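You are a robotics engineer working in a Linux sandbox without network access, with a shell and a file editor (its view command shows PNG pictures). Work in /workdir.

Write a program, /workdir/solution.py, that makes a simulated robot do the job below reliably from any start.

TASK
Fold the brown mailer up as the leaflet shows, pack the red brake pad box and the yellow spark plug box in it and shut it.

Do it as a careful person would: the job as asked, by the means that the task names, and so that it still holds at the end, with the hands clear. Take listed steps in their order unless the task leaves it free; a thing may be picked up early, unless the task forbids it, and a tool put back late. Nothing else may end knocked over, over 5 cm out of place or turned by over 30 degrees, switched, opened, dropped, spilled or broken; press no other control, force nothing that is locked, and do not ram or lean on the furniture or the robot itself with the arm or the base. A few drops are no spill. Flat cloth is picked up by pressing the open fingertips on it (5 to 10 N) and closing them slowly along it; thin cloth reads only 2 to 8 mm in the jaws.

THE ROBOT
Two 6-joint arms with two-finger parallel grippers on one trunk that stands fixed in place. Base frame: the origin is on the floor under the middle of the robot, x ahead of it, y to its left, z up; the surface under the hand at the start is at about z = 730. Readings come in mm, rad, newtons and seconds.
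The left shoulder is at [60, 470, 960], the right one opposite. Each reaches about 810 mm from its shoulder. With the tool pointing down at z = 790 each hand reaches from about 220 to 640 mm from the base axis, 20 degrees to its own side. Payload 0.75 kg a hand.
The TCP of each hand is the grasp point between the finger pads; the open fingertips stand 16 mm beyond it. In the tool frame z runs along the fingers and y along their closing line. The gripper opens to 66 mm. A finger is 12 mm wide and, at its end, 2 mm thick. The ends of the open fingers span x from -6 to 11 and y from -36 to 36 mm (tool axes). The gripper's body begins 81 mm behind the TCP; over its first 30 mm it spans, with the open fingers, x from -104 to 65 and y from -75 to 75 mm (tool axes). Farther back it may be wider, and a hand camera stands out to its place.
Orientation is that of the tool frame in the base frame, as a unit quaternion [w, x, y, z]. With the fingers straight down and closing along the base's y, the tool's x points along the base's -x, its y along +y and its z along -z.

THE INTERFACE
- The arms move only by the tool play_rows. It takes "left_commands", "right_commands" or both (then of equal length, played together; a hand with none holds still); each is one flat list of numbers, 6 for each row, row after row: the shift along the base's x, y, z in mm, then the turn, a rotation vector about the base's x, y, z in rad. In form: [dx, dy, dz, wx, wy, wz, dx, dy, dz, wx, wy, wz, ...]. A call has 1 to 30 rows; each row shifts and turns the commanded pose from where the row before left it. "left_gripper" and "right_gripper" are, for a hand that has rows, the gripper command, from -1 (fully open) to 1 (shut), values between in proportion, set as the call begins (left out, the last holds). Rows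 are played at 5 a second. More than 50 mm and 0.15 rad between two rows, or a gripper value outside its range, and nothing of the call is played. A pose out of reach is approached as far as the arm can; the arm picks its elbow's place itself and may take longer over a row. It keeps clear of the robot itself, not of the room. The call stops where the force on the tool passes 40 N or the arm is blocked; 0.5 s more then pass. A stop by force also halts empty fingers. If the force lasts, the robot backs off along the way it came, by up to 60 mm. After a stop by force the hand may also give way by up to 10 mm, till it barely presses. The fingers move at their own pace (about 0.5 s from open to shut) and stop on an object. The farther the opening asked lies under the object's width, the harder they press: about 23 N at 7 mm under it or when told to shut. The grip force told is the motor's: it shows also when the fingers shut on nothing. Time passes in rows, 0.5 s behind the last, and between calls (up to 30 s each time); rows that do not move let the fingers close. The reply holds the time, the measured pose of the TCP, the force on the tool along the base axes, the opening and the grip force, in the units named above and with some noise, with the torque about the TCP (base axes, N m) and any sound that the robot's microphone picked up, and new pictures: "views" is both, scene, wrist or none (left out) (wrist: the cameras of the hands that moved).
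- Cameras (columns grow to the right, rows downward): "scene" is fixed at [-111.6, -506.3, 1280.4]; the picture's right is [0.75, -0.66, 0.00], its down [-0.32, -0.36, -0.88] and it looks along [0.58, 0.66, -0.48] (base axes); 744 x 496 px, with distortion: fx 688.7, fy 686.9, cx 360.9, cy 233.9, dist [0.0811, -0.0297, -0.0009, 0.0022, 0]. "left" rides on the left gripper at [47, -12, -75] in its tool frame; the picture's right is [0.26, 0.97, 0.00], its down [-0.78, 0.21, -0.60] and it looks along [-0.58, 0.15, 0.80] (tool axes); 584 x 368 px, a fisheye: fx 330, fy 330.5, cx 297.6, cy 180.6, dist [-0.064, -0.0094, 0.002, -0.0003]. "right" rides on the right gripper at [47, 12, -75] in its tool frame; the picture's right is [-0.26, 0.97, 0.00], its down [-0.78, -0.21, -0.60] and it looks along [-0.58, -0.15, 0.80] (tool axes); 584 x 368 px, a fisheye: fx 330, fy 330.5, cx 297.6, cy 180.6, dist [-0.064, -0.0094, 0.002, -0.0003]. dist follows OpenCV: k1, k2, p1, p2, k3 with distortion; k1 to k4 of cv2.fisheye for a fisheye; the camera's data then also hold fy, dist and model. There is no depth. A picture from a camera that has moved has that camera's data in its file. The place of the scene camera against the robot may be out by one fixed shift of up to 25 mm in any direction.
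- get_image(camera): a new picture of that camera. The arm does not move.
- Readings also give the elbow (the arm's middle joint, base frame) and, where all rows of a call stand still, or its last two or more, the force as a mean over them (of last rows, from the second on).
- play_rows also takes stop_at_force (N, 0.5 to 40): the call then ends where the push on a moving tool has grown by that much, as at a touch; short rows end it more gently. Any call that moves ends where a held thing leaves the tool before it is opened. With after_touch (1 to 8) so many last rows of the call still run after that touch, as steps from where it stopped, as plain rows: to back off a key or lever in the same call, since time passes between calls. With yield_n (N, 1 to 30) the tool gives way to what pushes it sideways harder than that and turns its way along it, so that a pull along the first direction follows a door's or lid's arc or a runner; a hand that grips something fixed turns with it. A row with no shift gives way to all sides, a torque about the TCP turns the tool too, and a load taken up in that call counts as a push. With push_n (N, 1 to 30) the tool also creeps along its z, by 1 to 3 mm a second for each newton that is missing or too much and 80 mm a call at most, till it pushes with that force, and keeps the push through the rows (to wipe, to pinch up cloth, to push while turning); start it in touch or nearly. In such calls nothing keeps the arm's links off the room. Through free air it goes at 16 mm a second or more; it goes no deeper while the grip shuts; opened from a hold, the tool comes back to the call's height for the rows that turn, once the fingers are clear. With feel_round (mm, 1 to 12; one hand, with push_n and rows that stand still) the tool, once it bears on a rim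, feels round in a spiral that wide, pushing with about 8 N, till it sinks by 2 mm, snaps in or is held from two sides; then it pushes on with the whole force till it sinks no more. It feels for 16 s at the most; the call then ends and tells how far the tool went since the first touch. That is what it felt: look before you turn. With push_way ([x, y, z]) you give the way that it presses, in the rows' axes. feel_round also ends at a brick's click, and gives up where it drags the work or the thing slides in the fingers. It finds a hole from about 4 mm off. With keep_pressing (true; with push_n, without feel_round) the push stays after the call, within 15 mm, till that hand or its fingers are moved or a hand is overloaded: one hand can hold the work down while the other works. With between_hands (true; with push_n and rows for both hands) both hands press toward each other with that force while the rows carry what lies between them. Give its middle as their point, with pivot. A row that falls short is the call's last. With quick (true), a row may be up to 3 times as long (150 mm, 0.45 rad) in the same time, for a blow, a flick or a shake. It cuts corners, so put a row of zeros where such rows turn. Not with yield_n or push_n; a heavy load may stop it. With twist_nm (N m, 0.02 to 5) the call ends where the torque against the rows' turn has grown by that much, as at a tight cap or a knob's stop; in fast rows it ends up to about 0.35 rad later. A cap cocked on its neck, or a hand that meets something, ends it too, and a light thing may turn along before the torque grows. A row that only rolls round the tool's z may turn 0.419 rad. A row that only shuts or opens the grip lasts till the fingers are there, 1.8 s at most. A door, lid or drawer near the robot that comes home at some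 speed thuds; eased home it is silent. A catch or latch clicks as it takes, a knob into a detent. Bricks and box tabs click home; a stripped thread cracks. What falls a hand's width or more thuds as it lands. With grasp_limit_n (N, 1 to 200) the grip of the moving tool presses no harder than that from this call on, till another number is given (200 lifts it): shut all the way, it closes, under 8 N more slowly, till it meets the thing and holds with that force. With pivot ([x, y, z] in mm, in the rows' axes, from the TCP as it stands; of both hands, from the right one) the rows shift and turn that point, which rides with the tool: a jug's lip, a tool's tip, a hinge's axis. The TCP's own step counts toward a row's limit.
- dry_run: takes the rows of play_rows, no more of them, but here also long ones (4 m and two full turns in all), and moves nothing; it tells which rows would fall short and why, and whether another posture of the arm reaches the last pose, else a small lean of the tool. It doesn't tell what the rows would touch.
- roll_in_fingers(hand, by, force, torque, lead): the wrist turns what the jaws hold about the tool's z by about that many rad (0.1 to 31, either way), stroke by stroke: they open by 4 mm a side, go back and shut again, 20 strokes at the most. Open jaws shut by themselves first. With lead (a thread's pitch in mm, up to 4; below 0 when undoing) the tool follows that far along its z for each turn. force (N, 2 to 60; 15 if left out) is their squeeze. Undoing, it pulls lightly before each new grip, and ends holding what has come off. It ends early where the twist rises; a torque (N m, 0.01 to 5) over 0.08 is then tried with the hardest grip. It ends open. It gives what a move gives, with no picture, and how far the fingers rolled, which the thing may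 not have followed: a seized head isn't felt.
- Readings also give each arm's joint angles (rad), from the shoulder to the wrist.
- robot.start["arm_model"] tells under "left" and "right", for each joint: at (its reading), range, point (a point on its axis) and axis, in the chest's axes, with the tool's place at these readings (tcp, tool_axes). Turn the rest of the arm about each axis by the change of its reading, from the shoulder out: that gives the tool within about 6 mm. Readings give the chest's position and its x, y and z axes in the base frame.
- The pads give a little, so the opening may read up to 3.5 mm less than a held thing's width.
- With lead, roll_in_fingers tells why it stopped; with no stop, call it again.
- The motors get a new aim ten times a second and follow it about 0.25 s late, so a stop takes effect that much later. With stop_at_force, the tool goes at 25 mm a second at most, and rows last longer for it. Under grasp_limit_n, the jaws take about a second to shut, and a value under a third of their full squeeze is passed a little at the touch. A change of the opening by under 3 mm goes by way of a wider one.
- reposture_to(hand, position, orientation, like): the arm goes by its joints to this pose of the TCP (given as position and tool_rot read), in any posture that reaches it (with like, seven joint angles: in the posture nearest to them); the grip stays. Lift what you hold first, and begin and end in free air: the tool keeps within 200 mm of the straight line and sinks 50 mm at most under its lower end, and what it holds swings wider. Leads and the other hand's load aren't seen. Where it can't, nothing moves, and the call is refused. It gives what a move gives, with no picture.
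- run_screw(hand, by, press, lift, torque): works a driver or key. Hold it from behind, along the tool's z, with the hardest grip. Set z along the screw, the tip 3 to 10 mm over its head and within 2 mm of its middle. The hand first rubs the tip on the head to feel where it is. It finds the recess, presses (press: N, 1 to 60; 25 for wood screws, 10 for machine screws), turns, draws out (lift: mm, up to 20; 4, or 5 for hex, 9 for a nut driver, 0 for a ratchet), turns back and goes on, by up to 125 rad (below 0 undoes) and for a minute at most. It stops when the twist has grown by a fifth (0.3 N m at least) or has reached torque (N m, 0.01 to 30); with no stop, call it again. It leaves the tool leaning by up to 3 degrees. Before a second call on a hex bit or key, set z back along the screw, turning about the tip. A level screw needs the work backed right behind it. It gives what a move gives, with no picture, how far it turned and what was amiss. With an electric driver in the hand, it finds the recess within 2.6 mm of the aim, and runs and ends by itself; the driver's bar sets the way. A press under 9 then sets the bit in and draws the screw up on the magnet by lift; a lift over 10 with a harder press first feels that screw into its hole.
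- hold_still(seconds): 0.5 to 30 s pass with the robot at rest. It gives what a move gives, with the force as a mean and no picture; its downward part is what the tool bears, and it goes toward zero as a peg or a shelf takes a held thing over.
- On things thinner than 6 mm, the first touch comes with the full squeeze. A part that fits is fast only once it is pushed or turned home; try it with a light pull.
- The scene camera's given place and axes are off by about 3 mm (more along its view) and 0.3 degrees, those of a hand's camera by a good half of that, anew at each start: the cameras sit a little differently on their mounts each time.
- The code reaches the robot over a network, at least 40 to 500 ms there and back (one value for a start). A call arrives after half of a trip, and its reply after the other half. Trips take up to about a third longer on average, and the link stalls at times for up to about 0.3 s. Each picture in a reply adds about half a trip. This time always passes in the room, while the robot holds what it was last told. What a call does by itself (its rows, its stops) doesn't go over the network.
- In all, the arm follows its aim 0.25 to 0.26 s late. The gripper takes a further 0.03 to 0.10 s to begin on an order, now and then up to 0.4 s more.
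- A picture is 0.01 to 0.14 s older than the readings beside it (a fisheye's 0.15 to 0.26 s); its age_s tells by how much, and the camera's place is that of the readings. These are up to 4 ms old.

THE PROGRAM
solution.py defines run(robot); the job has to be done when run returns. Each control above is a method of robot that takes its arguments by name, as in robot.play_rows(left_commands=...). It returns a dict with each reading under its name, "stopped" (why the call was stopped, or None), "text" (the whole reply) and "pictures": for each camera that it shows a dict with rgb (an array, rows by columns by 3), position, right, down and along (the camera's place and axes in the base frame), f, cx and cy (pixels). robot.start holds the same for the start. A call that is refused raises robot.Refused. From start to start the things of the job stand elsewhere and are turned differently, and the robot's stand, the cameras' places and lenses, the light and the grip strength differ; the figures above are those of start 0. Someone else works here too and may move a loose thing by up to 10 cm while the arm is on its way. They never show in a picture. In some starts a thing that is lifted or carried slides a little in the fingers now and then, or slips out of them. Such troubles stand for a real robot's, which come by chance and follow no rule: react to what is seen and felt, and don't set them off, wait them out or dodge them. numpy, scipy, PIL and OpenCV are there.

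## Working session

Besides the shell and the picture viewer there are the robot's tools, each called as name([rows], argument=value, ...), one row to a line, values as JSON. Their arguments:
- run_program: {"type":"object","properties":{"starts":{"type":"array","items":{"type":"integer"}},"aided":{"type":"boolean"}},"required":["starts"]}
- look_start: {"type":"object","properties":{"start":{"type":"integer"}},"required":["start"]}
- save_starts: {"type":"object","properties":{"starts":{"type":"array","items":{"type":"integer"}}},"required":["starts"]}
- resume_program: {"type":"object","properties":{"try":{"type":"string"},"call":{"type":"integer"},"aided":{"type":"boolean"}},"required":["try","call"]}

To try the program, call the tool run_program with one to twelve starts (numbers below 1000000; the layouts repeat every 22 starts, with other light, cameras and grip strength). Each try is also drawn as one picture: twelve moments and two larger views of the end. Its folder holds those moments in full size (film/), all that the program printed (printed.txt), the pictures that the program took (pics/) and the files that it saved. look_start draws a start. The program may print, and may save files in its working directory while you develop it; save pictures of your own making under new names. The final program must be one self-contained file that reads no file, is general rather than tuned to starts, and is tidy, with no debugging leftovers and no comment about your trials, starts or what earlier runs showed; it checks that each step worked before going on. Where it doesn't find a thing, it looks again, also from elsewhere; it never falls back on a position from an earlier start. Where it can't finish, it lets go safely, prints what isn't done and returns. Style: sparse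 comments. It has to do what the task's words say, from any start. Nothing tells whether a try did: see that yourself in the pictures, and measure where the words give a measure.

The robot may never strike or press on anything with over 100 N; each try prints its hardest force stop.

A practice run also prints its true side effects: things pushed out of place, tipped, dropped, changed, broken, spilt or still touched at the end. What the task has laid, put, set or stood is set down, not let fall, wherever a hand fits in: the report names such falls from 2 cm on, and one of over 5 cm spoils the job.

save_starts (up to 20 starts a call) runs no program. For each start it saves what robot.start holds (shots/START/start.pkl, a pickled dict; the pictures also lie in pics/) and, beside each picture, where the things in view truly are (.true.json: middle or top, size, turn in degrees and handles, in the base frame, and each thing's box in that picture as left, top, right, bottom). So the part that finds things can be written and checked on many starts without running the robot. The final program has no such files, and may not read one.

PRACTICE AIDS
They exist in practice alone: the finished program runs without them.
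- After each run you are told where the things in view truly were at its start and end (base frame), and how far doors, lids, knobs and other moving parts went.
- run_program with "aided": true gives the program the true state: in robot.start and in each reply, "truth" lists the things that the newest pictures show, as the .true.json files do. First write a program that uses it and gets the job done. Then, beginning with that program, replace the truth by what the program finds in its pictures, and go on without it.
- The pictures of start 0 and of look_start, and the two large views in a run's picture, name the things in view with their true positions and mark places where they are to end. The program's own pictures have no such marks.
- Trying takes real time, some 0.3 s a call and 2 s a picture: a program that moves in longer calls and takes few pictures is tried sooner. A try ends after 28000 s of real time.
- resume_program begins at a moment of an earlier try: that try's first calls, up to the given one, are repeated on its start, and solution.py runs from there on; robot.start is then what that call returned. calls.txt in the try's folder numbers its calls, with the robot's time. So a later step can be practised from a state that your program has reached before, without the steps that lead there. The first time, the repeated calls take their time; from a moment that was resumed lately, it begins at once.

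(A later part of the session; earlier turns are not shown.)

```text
truly, parts that move: brown mailer left outer wall turns from 90 (shut) to 0 (open) degrees: -0 at the start, -0 to 90.7 on the way, 89.5 at the end; brown mailer left wall top turns from 90 (shut) to 0 (open) degrees: -0 at the start, -0 to 95 on the way, 92.6 at the end; brown mailer left front ear turns from 90 (shut) to 0 (open) degrees: -0 at the start, -15.6 to 154.7 on the way, 89.4 at the end; brown mailer left inner wall turns from 90 (shut) to 0 (open) degrees: -0 at the start, -0 to 110 on the way, 86.7 at the end; brown mailer left back ear turns from 90 (shut) to 0 (open) degrees: 0 at the start, -15.1 to 152.7 on the way, 89.4 at the end; brown mailer front wall turns from 90 (shut) to 0 (open) degrees: 0 at the start, 0 to 141.4 on the way, 89.7 at the end; brown mailer back wall turns from 90 (shut) to 0 (open) degrees: -0 at the start, -0 to 141.3 on the way, 90.8 at the end; brown mailer right inner wall turns from 90 (shut) to 0 (open) degrees: -0 at the start, -0 to 109.5 on the way, 86.3 at the end

start 262: the program ran to its end; ended at 974 s after 346 calls; force stops 0; side effects: none; picture: runs/069_start262/film.png
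truly, at the start (base frame, mm): brown mailer middle [345.0, 72.0, 731.0], turned -109.0 degrees; red brake pad box middle [519.0, -231.0, 741.0], turned 104.0 degrees; brown mailer inside top [349.0, 71.0, 733.0], turned -109.0 degrees; yellow spark plug box middle [537.0, -140.0, 741.0], turned 107.0 degrees; brown mailer left outer wall middle [386.0, 187.0, 731.0], turned to -0.0 degrees (shut 90.0, open 0.0); brown mailer left wall top middle [396.0, 218.0, 731.0], turned to -0.0 degrees (shut 90.0, open 0.0); brown mailer left back ear middle [457.0, 152.0, 731.0], turned to 0.0 degrees (shut 90.0, open 0.0); brown mailer left front ear middle [308.0, 204.0, 731.0], turned to -0.0 degrees (shut 90.0, open 0.0); brown mailer left inner wall middle [407.0, 248.0, 731.0], turned to -0.0 degrees (shut 90.0, open 0.0); brown mailer back wall middle [421.0, 45.0, 731.0], turned to -0.0 degrees (shut 90.0, open 0.0); brown mailer front wall middle [269.0, 99.0, 731.0], turned to 0.0 degrees (shut 90.0, open 0.0); brown mailer left lid wing middle [530.0, 116.0, 731.0], turned to 0.0 degrees (shut 90.0, open 0.0); brown mailer lid middle [495.0, 19.0, 731.0], turned to -0.0 degrees (shut 90.0, open 0.0); blue jet kit box middle [272.0, -208.0, 739.0], turned -56.0 degrees; brown mailer right outer wall middle [304.0, -44.0, 731.0], turned to -0.0 degrees (shut 90.0, open 0.0); round orange lens middle [305.0, -300.0, 754.0], turned -90.0 degrees
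truly, at the end (base frame, mm): brown mailer left wall top middle [378.0, 120.0, 789.0], turned to 93.4 degrees (shut 90.0, open 0.0); brown mailer right wall top middle [360.0, -59.0, 789.0], turned to 93.7 degrees (shut 90.0, open 0.0); brown mailer left outer wall middle [378.0, 124.0, 761.0], turned to 89.5 degrees (shut 90.0, open 0.0); brown mailer left lid wing middle [379.0, 111.0, 766.0], turned to 91.5 degrees (shut 90.0, open 0.0); brown mailer left inner wall middle [377.0, 117.0, 761.0], turned to 85.9 degrees (shut 90.0, open 0.0); brown mailer right outer wall middle [360.0, -63.0, 761.0], turned to 89.5 degrees (shut 90.0, open 0.0); brown mailer right lid wing middle [363.0, -52.0, 766.0], turned to 88.9 degrees (shut 90.0, open 0.0); brown mailer right inner wall middle [360.0, -55.0, 761.0], turned to 85.5 degrees (shut 90.0, open 0.0); blue jet kit box middle [272.0, -208.0, 739.0], turned -56.0 degrees; brown mailer lid middle [370.0, 30.0, 787.0], turned to 92.4 degrees (shut 90.0, open 0.0); round orange lens middle [305.0, -300.0, 754.0], turned -90.0 degrees; brown mailer front wall middle [318.0, 36.0, 760.0], turned to 90.3 degrees (shut 90.0, open 0.0); brown mailer tuck flap middle [321.0, 35.0, 759.0], turned to 87.0 degrees (shut 90.0, open 0.0); round orange lens middle [405.0, -300.0, 754.0], turned -90.0 degrees; brown mailer back wall middle [420.0, 25.0, 761.0], turned to 90.2 degrees (shut 90.0, open 0.0); chrome reflector bowl middle [370.0, -385.0, 741.0], turned -90.0 degrees
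truly, parts that move: brown mailer left outer wall turns from 90 (shut) to 0 (open) degrees: -0 at the start, -0.3 to 90.7 on the way, 89.5 at the end; brown mailer left wall top turns from 90 (shut) to 0 (open) degrees: -0 at the start, -1.1 to 96.3 on the way, 93.4 at the end; brown mailer left back ear turns from 90 (shut) to 0 (open) degrees: 0 at the start, -15.6 to 147.9 on the way, 89.4 at the end; brown mailer left front ear turns from 90 (shut) to 0 (open) degrees: -0 at the start, -15.2 to 163.1 on the way, 89.4 at the end; brown mailer left inner wall turns from 90 (shut) to 0 (open) degrees: -0 at the start, -0.8 to 108.7 on the way, 85.9 at the end; brown mailer back wall turns from 90 (shut) to 0 (open) degrees: -0 at the start, -0 to 141.5 on the way, 90.2 at the end; brown mailer front wall turns from 90 (shut) to 0 (open) degrees: 0 at the start, 0 to 141.1 on the way, 90.3 at the end; brown mailer left lid wing turns from 90 (shut) to 0 (open) degrees: 0 at the start, 0 to 155.6 on the way, 91.5 at the end
```

```bash
cd /workdir && cat tmp/packed.py && python3 tmp/packed.py 069 4 tmp/a.png && python3 tmp/packed.py 069 1 tmp/b.png && ls -d */ && ls -la solution.py
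```

```text
import sys, glob, cv2, numpy as np
run, back = sys.argv[1], int(sys.argv[2])
tiles = []
for d in sorted(glob.glob('runs/%s_start*' % run)):
    f = sorted(glob.glob(d + '/pics/*_left.png'))[-back]
    im = cv2.imread(f)[20:330, 130:470]
    im = np.clip(im.astype(float) * 85 / im.mean(), 0, 255).astype(np.uint8)
    cv2.putText(im, d[-3:] + ' ' + f.split('/')[-1][:3], (4, 18), 0, 0.6, (255, 255, 255), 2)
    tiles.append(im)
tiles += [0 * tiles[0]] * (-len(tiles) % 4)
cv2.imwrite(sys.argv[3], np.vstack([np.hstack(tiles[i:i + 4]) for i in range(0, len(tiles), 4)]))
pics/
runs/
shots/
src/
src_056/
src_060/
src_062/
src_063/
src_065/
start0/
tmp/
-rw-r--r-- 1 agent agent 62476 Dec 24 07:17 solution.py
```

View /workdir/tmp/a.png

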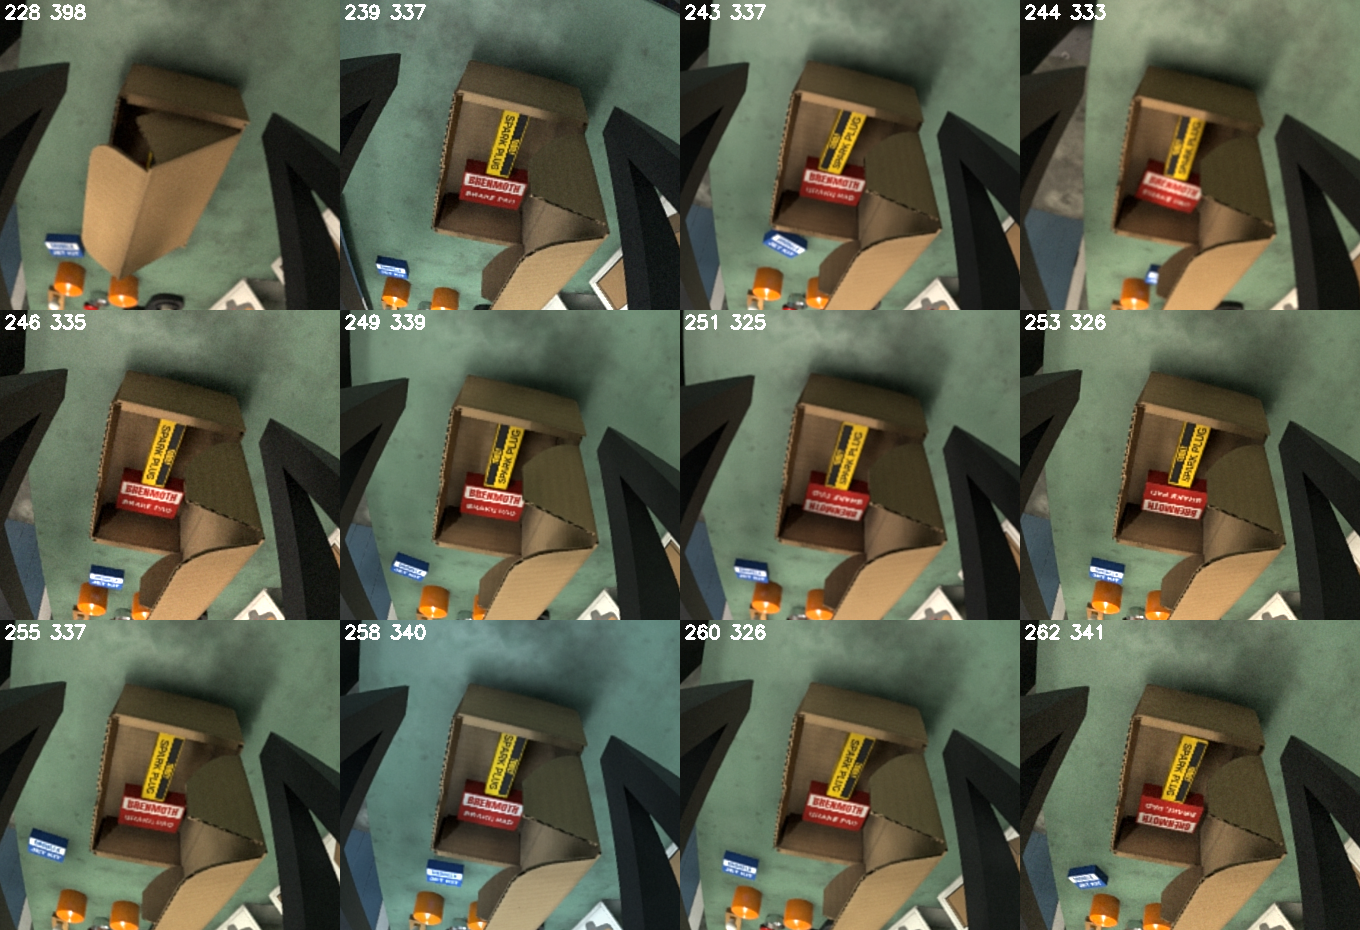

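View /workdir/tmp/b.png

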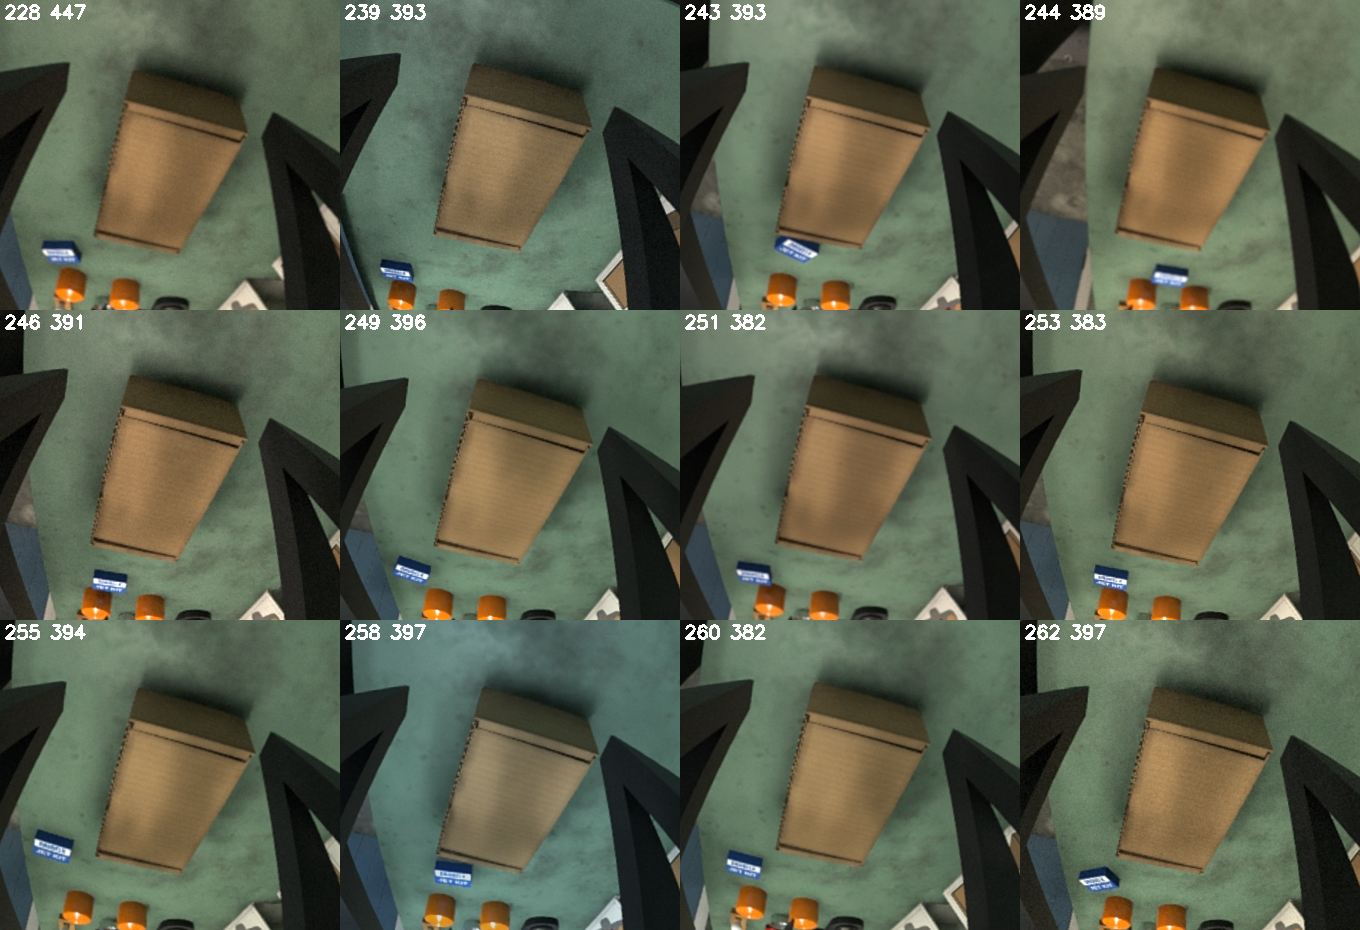

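```bash
cd /workdir && for s in 228 249 255 258; do d=$(ls -d runs/069_start*$s); echo "== $d"; cat $d/printed.txt; ls $d; ls $d/pics | tail -22 | tr '\n' ' '; echo; done
python3 - <<'E'
import glob,cv2,numpy as np
d=glob.glob('/workdir/runs/069_start*228')[0]
fs=sorted(glob.glob(d+'/pics/*_left.png'))[-8:]
t=[]
for f in fs:
    im=cv2.imread(f)[20:330,130:470]
    im=np.clip(im.astype(float)*85/im.mean(),0,255).astype(np.uint8)
    cv2.putText(im,f.split('/')[-1][:3],(4,18),0,0.6,(255,255,255),2)
    t.append(im)
cv2.imwrite('/workdir/tmp/c.png',np.vstack([np.hstack(t[:4]),np.hstack(t[4:])]))
E
```

```text
== runs/069_start228
yellow box: the right hand has lost its hold
shutting the lid: the tuck has not gone in
shutting the lid: the tuck has not gone in
calls.txt
film
film.png
pics
printed.txt
solution.py
354_left.json 354_left.png 378_right.json 378_right.png 379_left.json 379_left.png 397_right.json 397_right.png 398_left.json 398_left.png 415_right.json 415_right.png 417_left.json 417_left.png 434_right.json 434_right.png 436_left.json 436_left.png 447_left.json 447_left.png 448_right.json 448_right.png 
== runs/069_start249
red box: the right hand has lost its hold
calls.txt
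film
film.png
pics
printed.txt
solution.py
272_left.json 272_left.png 310_left.json 310_left.png 311_right.json 311_right.png 338_right.json 338_right.png 339_left.json 339_left.png 364_right.json 364_right.png 365_left.json 365_left.png 383_right.json 383_right.png 384_left.json 384_left.png 396_left.json 396_left.png 397_right.json 397_right.png 
== runs/069_start255
yellow box: the yellow box is not in the jaws
calls.txt
film
film.png
pics
printed.txt
solution.py
270_left.json 270_left.png 308_left.json 308_left.png 309_right.json 309_right.png 336_right.json 336_right.png 337_left.json 337_left.png 362_right.json 362_right.png 363_left.json 363_left.png 381_right.json 381_right.png 382_left.json 382_left.png 394_left.json 394_left.png 395_right.json 395_right.png 
== runs/069_start258
yellow box: the right hand has lost its hold
calls.txt
film
film.png
pics
printed.txt
solution.py
273_left.json 273_left.png 311_left.json 311_left.png 312_right.json 312_right.png 339_right.json 339_right.png 340_left.json 340_left.png 365_right.json 365_right.png 366_left.json 366_left.png 384_right.json 384_right.png 385_left.json 385_left.png 397_left.json 397_left.png 398_right.json 398_right.png 
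```

View /workdir/tmp/c.png

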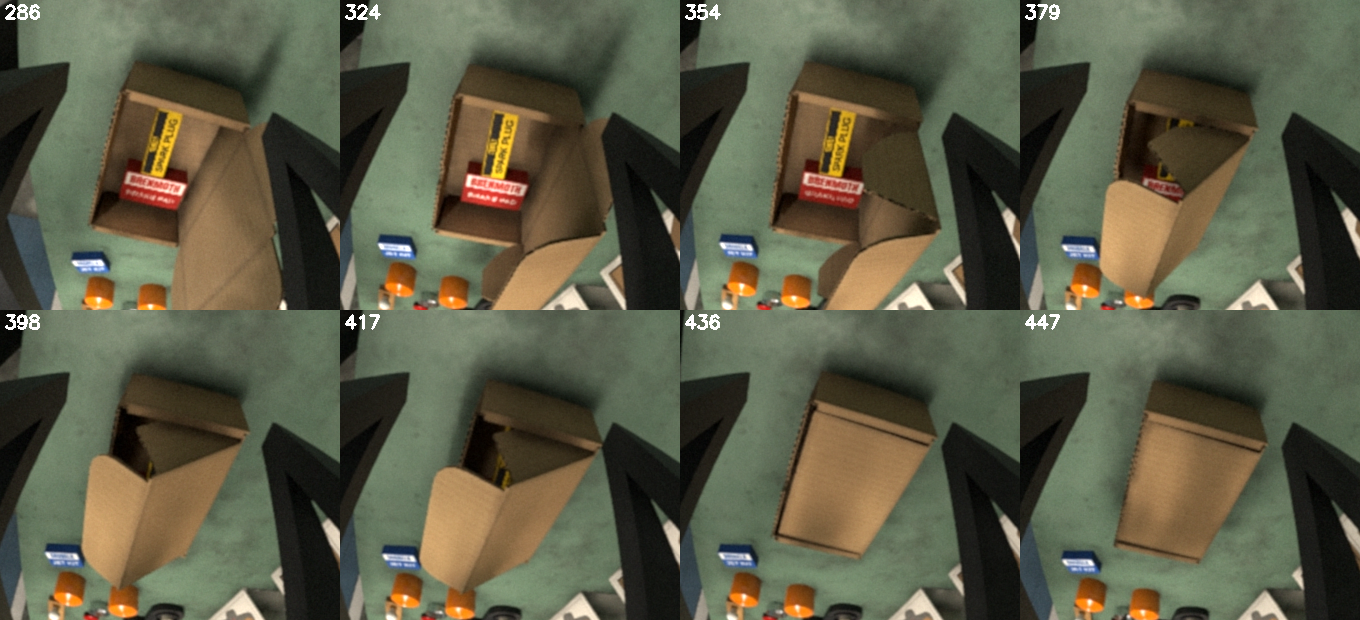

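```bash
cd /workdir && for d in runs/068_start* runs/069_start*; do cmp -s solution.py $d/solution.py && echo -n "same " || echo "DIFF $d"; done; echo; python3 -m py_compile solution.py && echo compiles; grep -nE "open\(|imread|imwrite|pickle|np\.load|np\.save|truth|aided|DEBUG|TODO" solution.py; grep -nE "^(import|from) " solution.py; grep -n "print(" solution.py; grep -n "#" solution.py | head -60; wc -l solution.py
```

```text
same same same same same same same same same same same same same same same same same same same same same same same same 
compiles
7:import re
8:from collections import namedtuple
9:from contextlib import suppress
10:from functools import partial
11:from itertools import product
13:import cv2
14:import numpy as np
15:from scipy.ndimage import map_coordinates
16:from scipy.optimize import least_squares
17:from scipy.spatial.transform import Rotation as Rot
1282:            print('%s: %s' % (name, trouble))
1305:        print('Not done:', ', '.join(step.name for step in steps))
236:# The gripper as boxes round the fingertips' frame: tips, fingers, rail, the two cameras, motor.
709:# Lean ahead, lean outward, heading of the camera and height of the poses that calibrate an arm.
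712:# Sizes of each box as it may lie, and its spot on the mailer's floor (u, v, heading), clear of where tuck and wings go.
716:# Inner fingertip's distance from the middle and height, the hand's tilt and its opening, as an inner wall is rolled down.
718:# Angles of lid and tuck, and the fingertip's place on the tuck, as the tuck is steered in.
1305 solution.py
```

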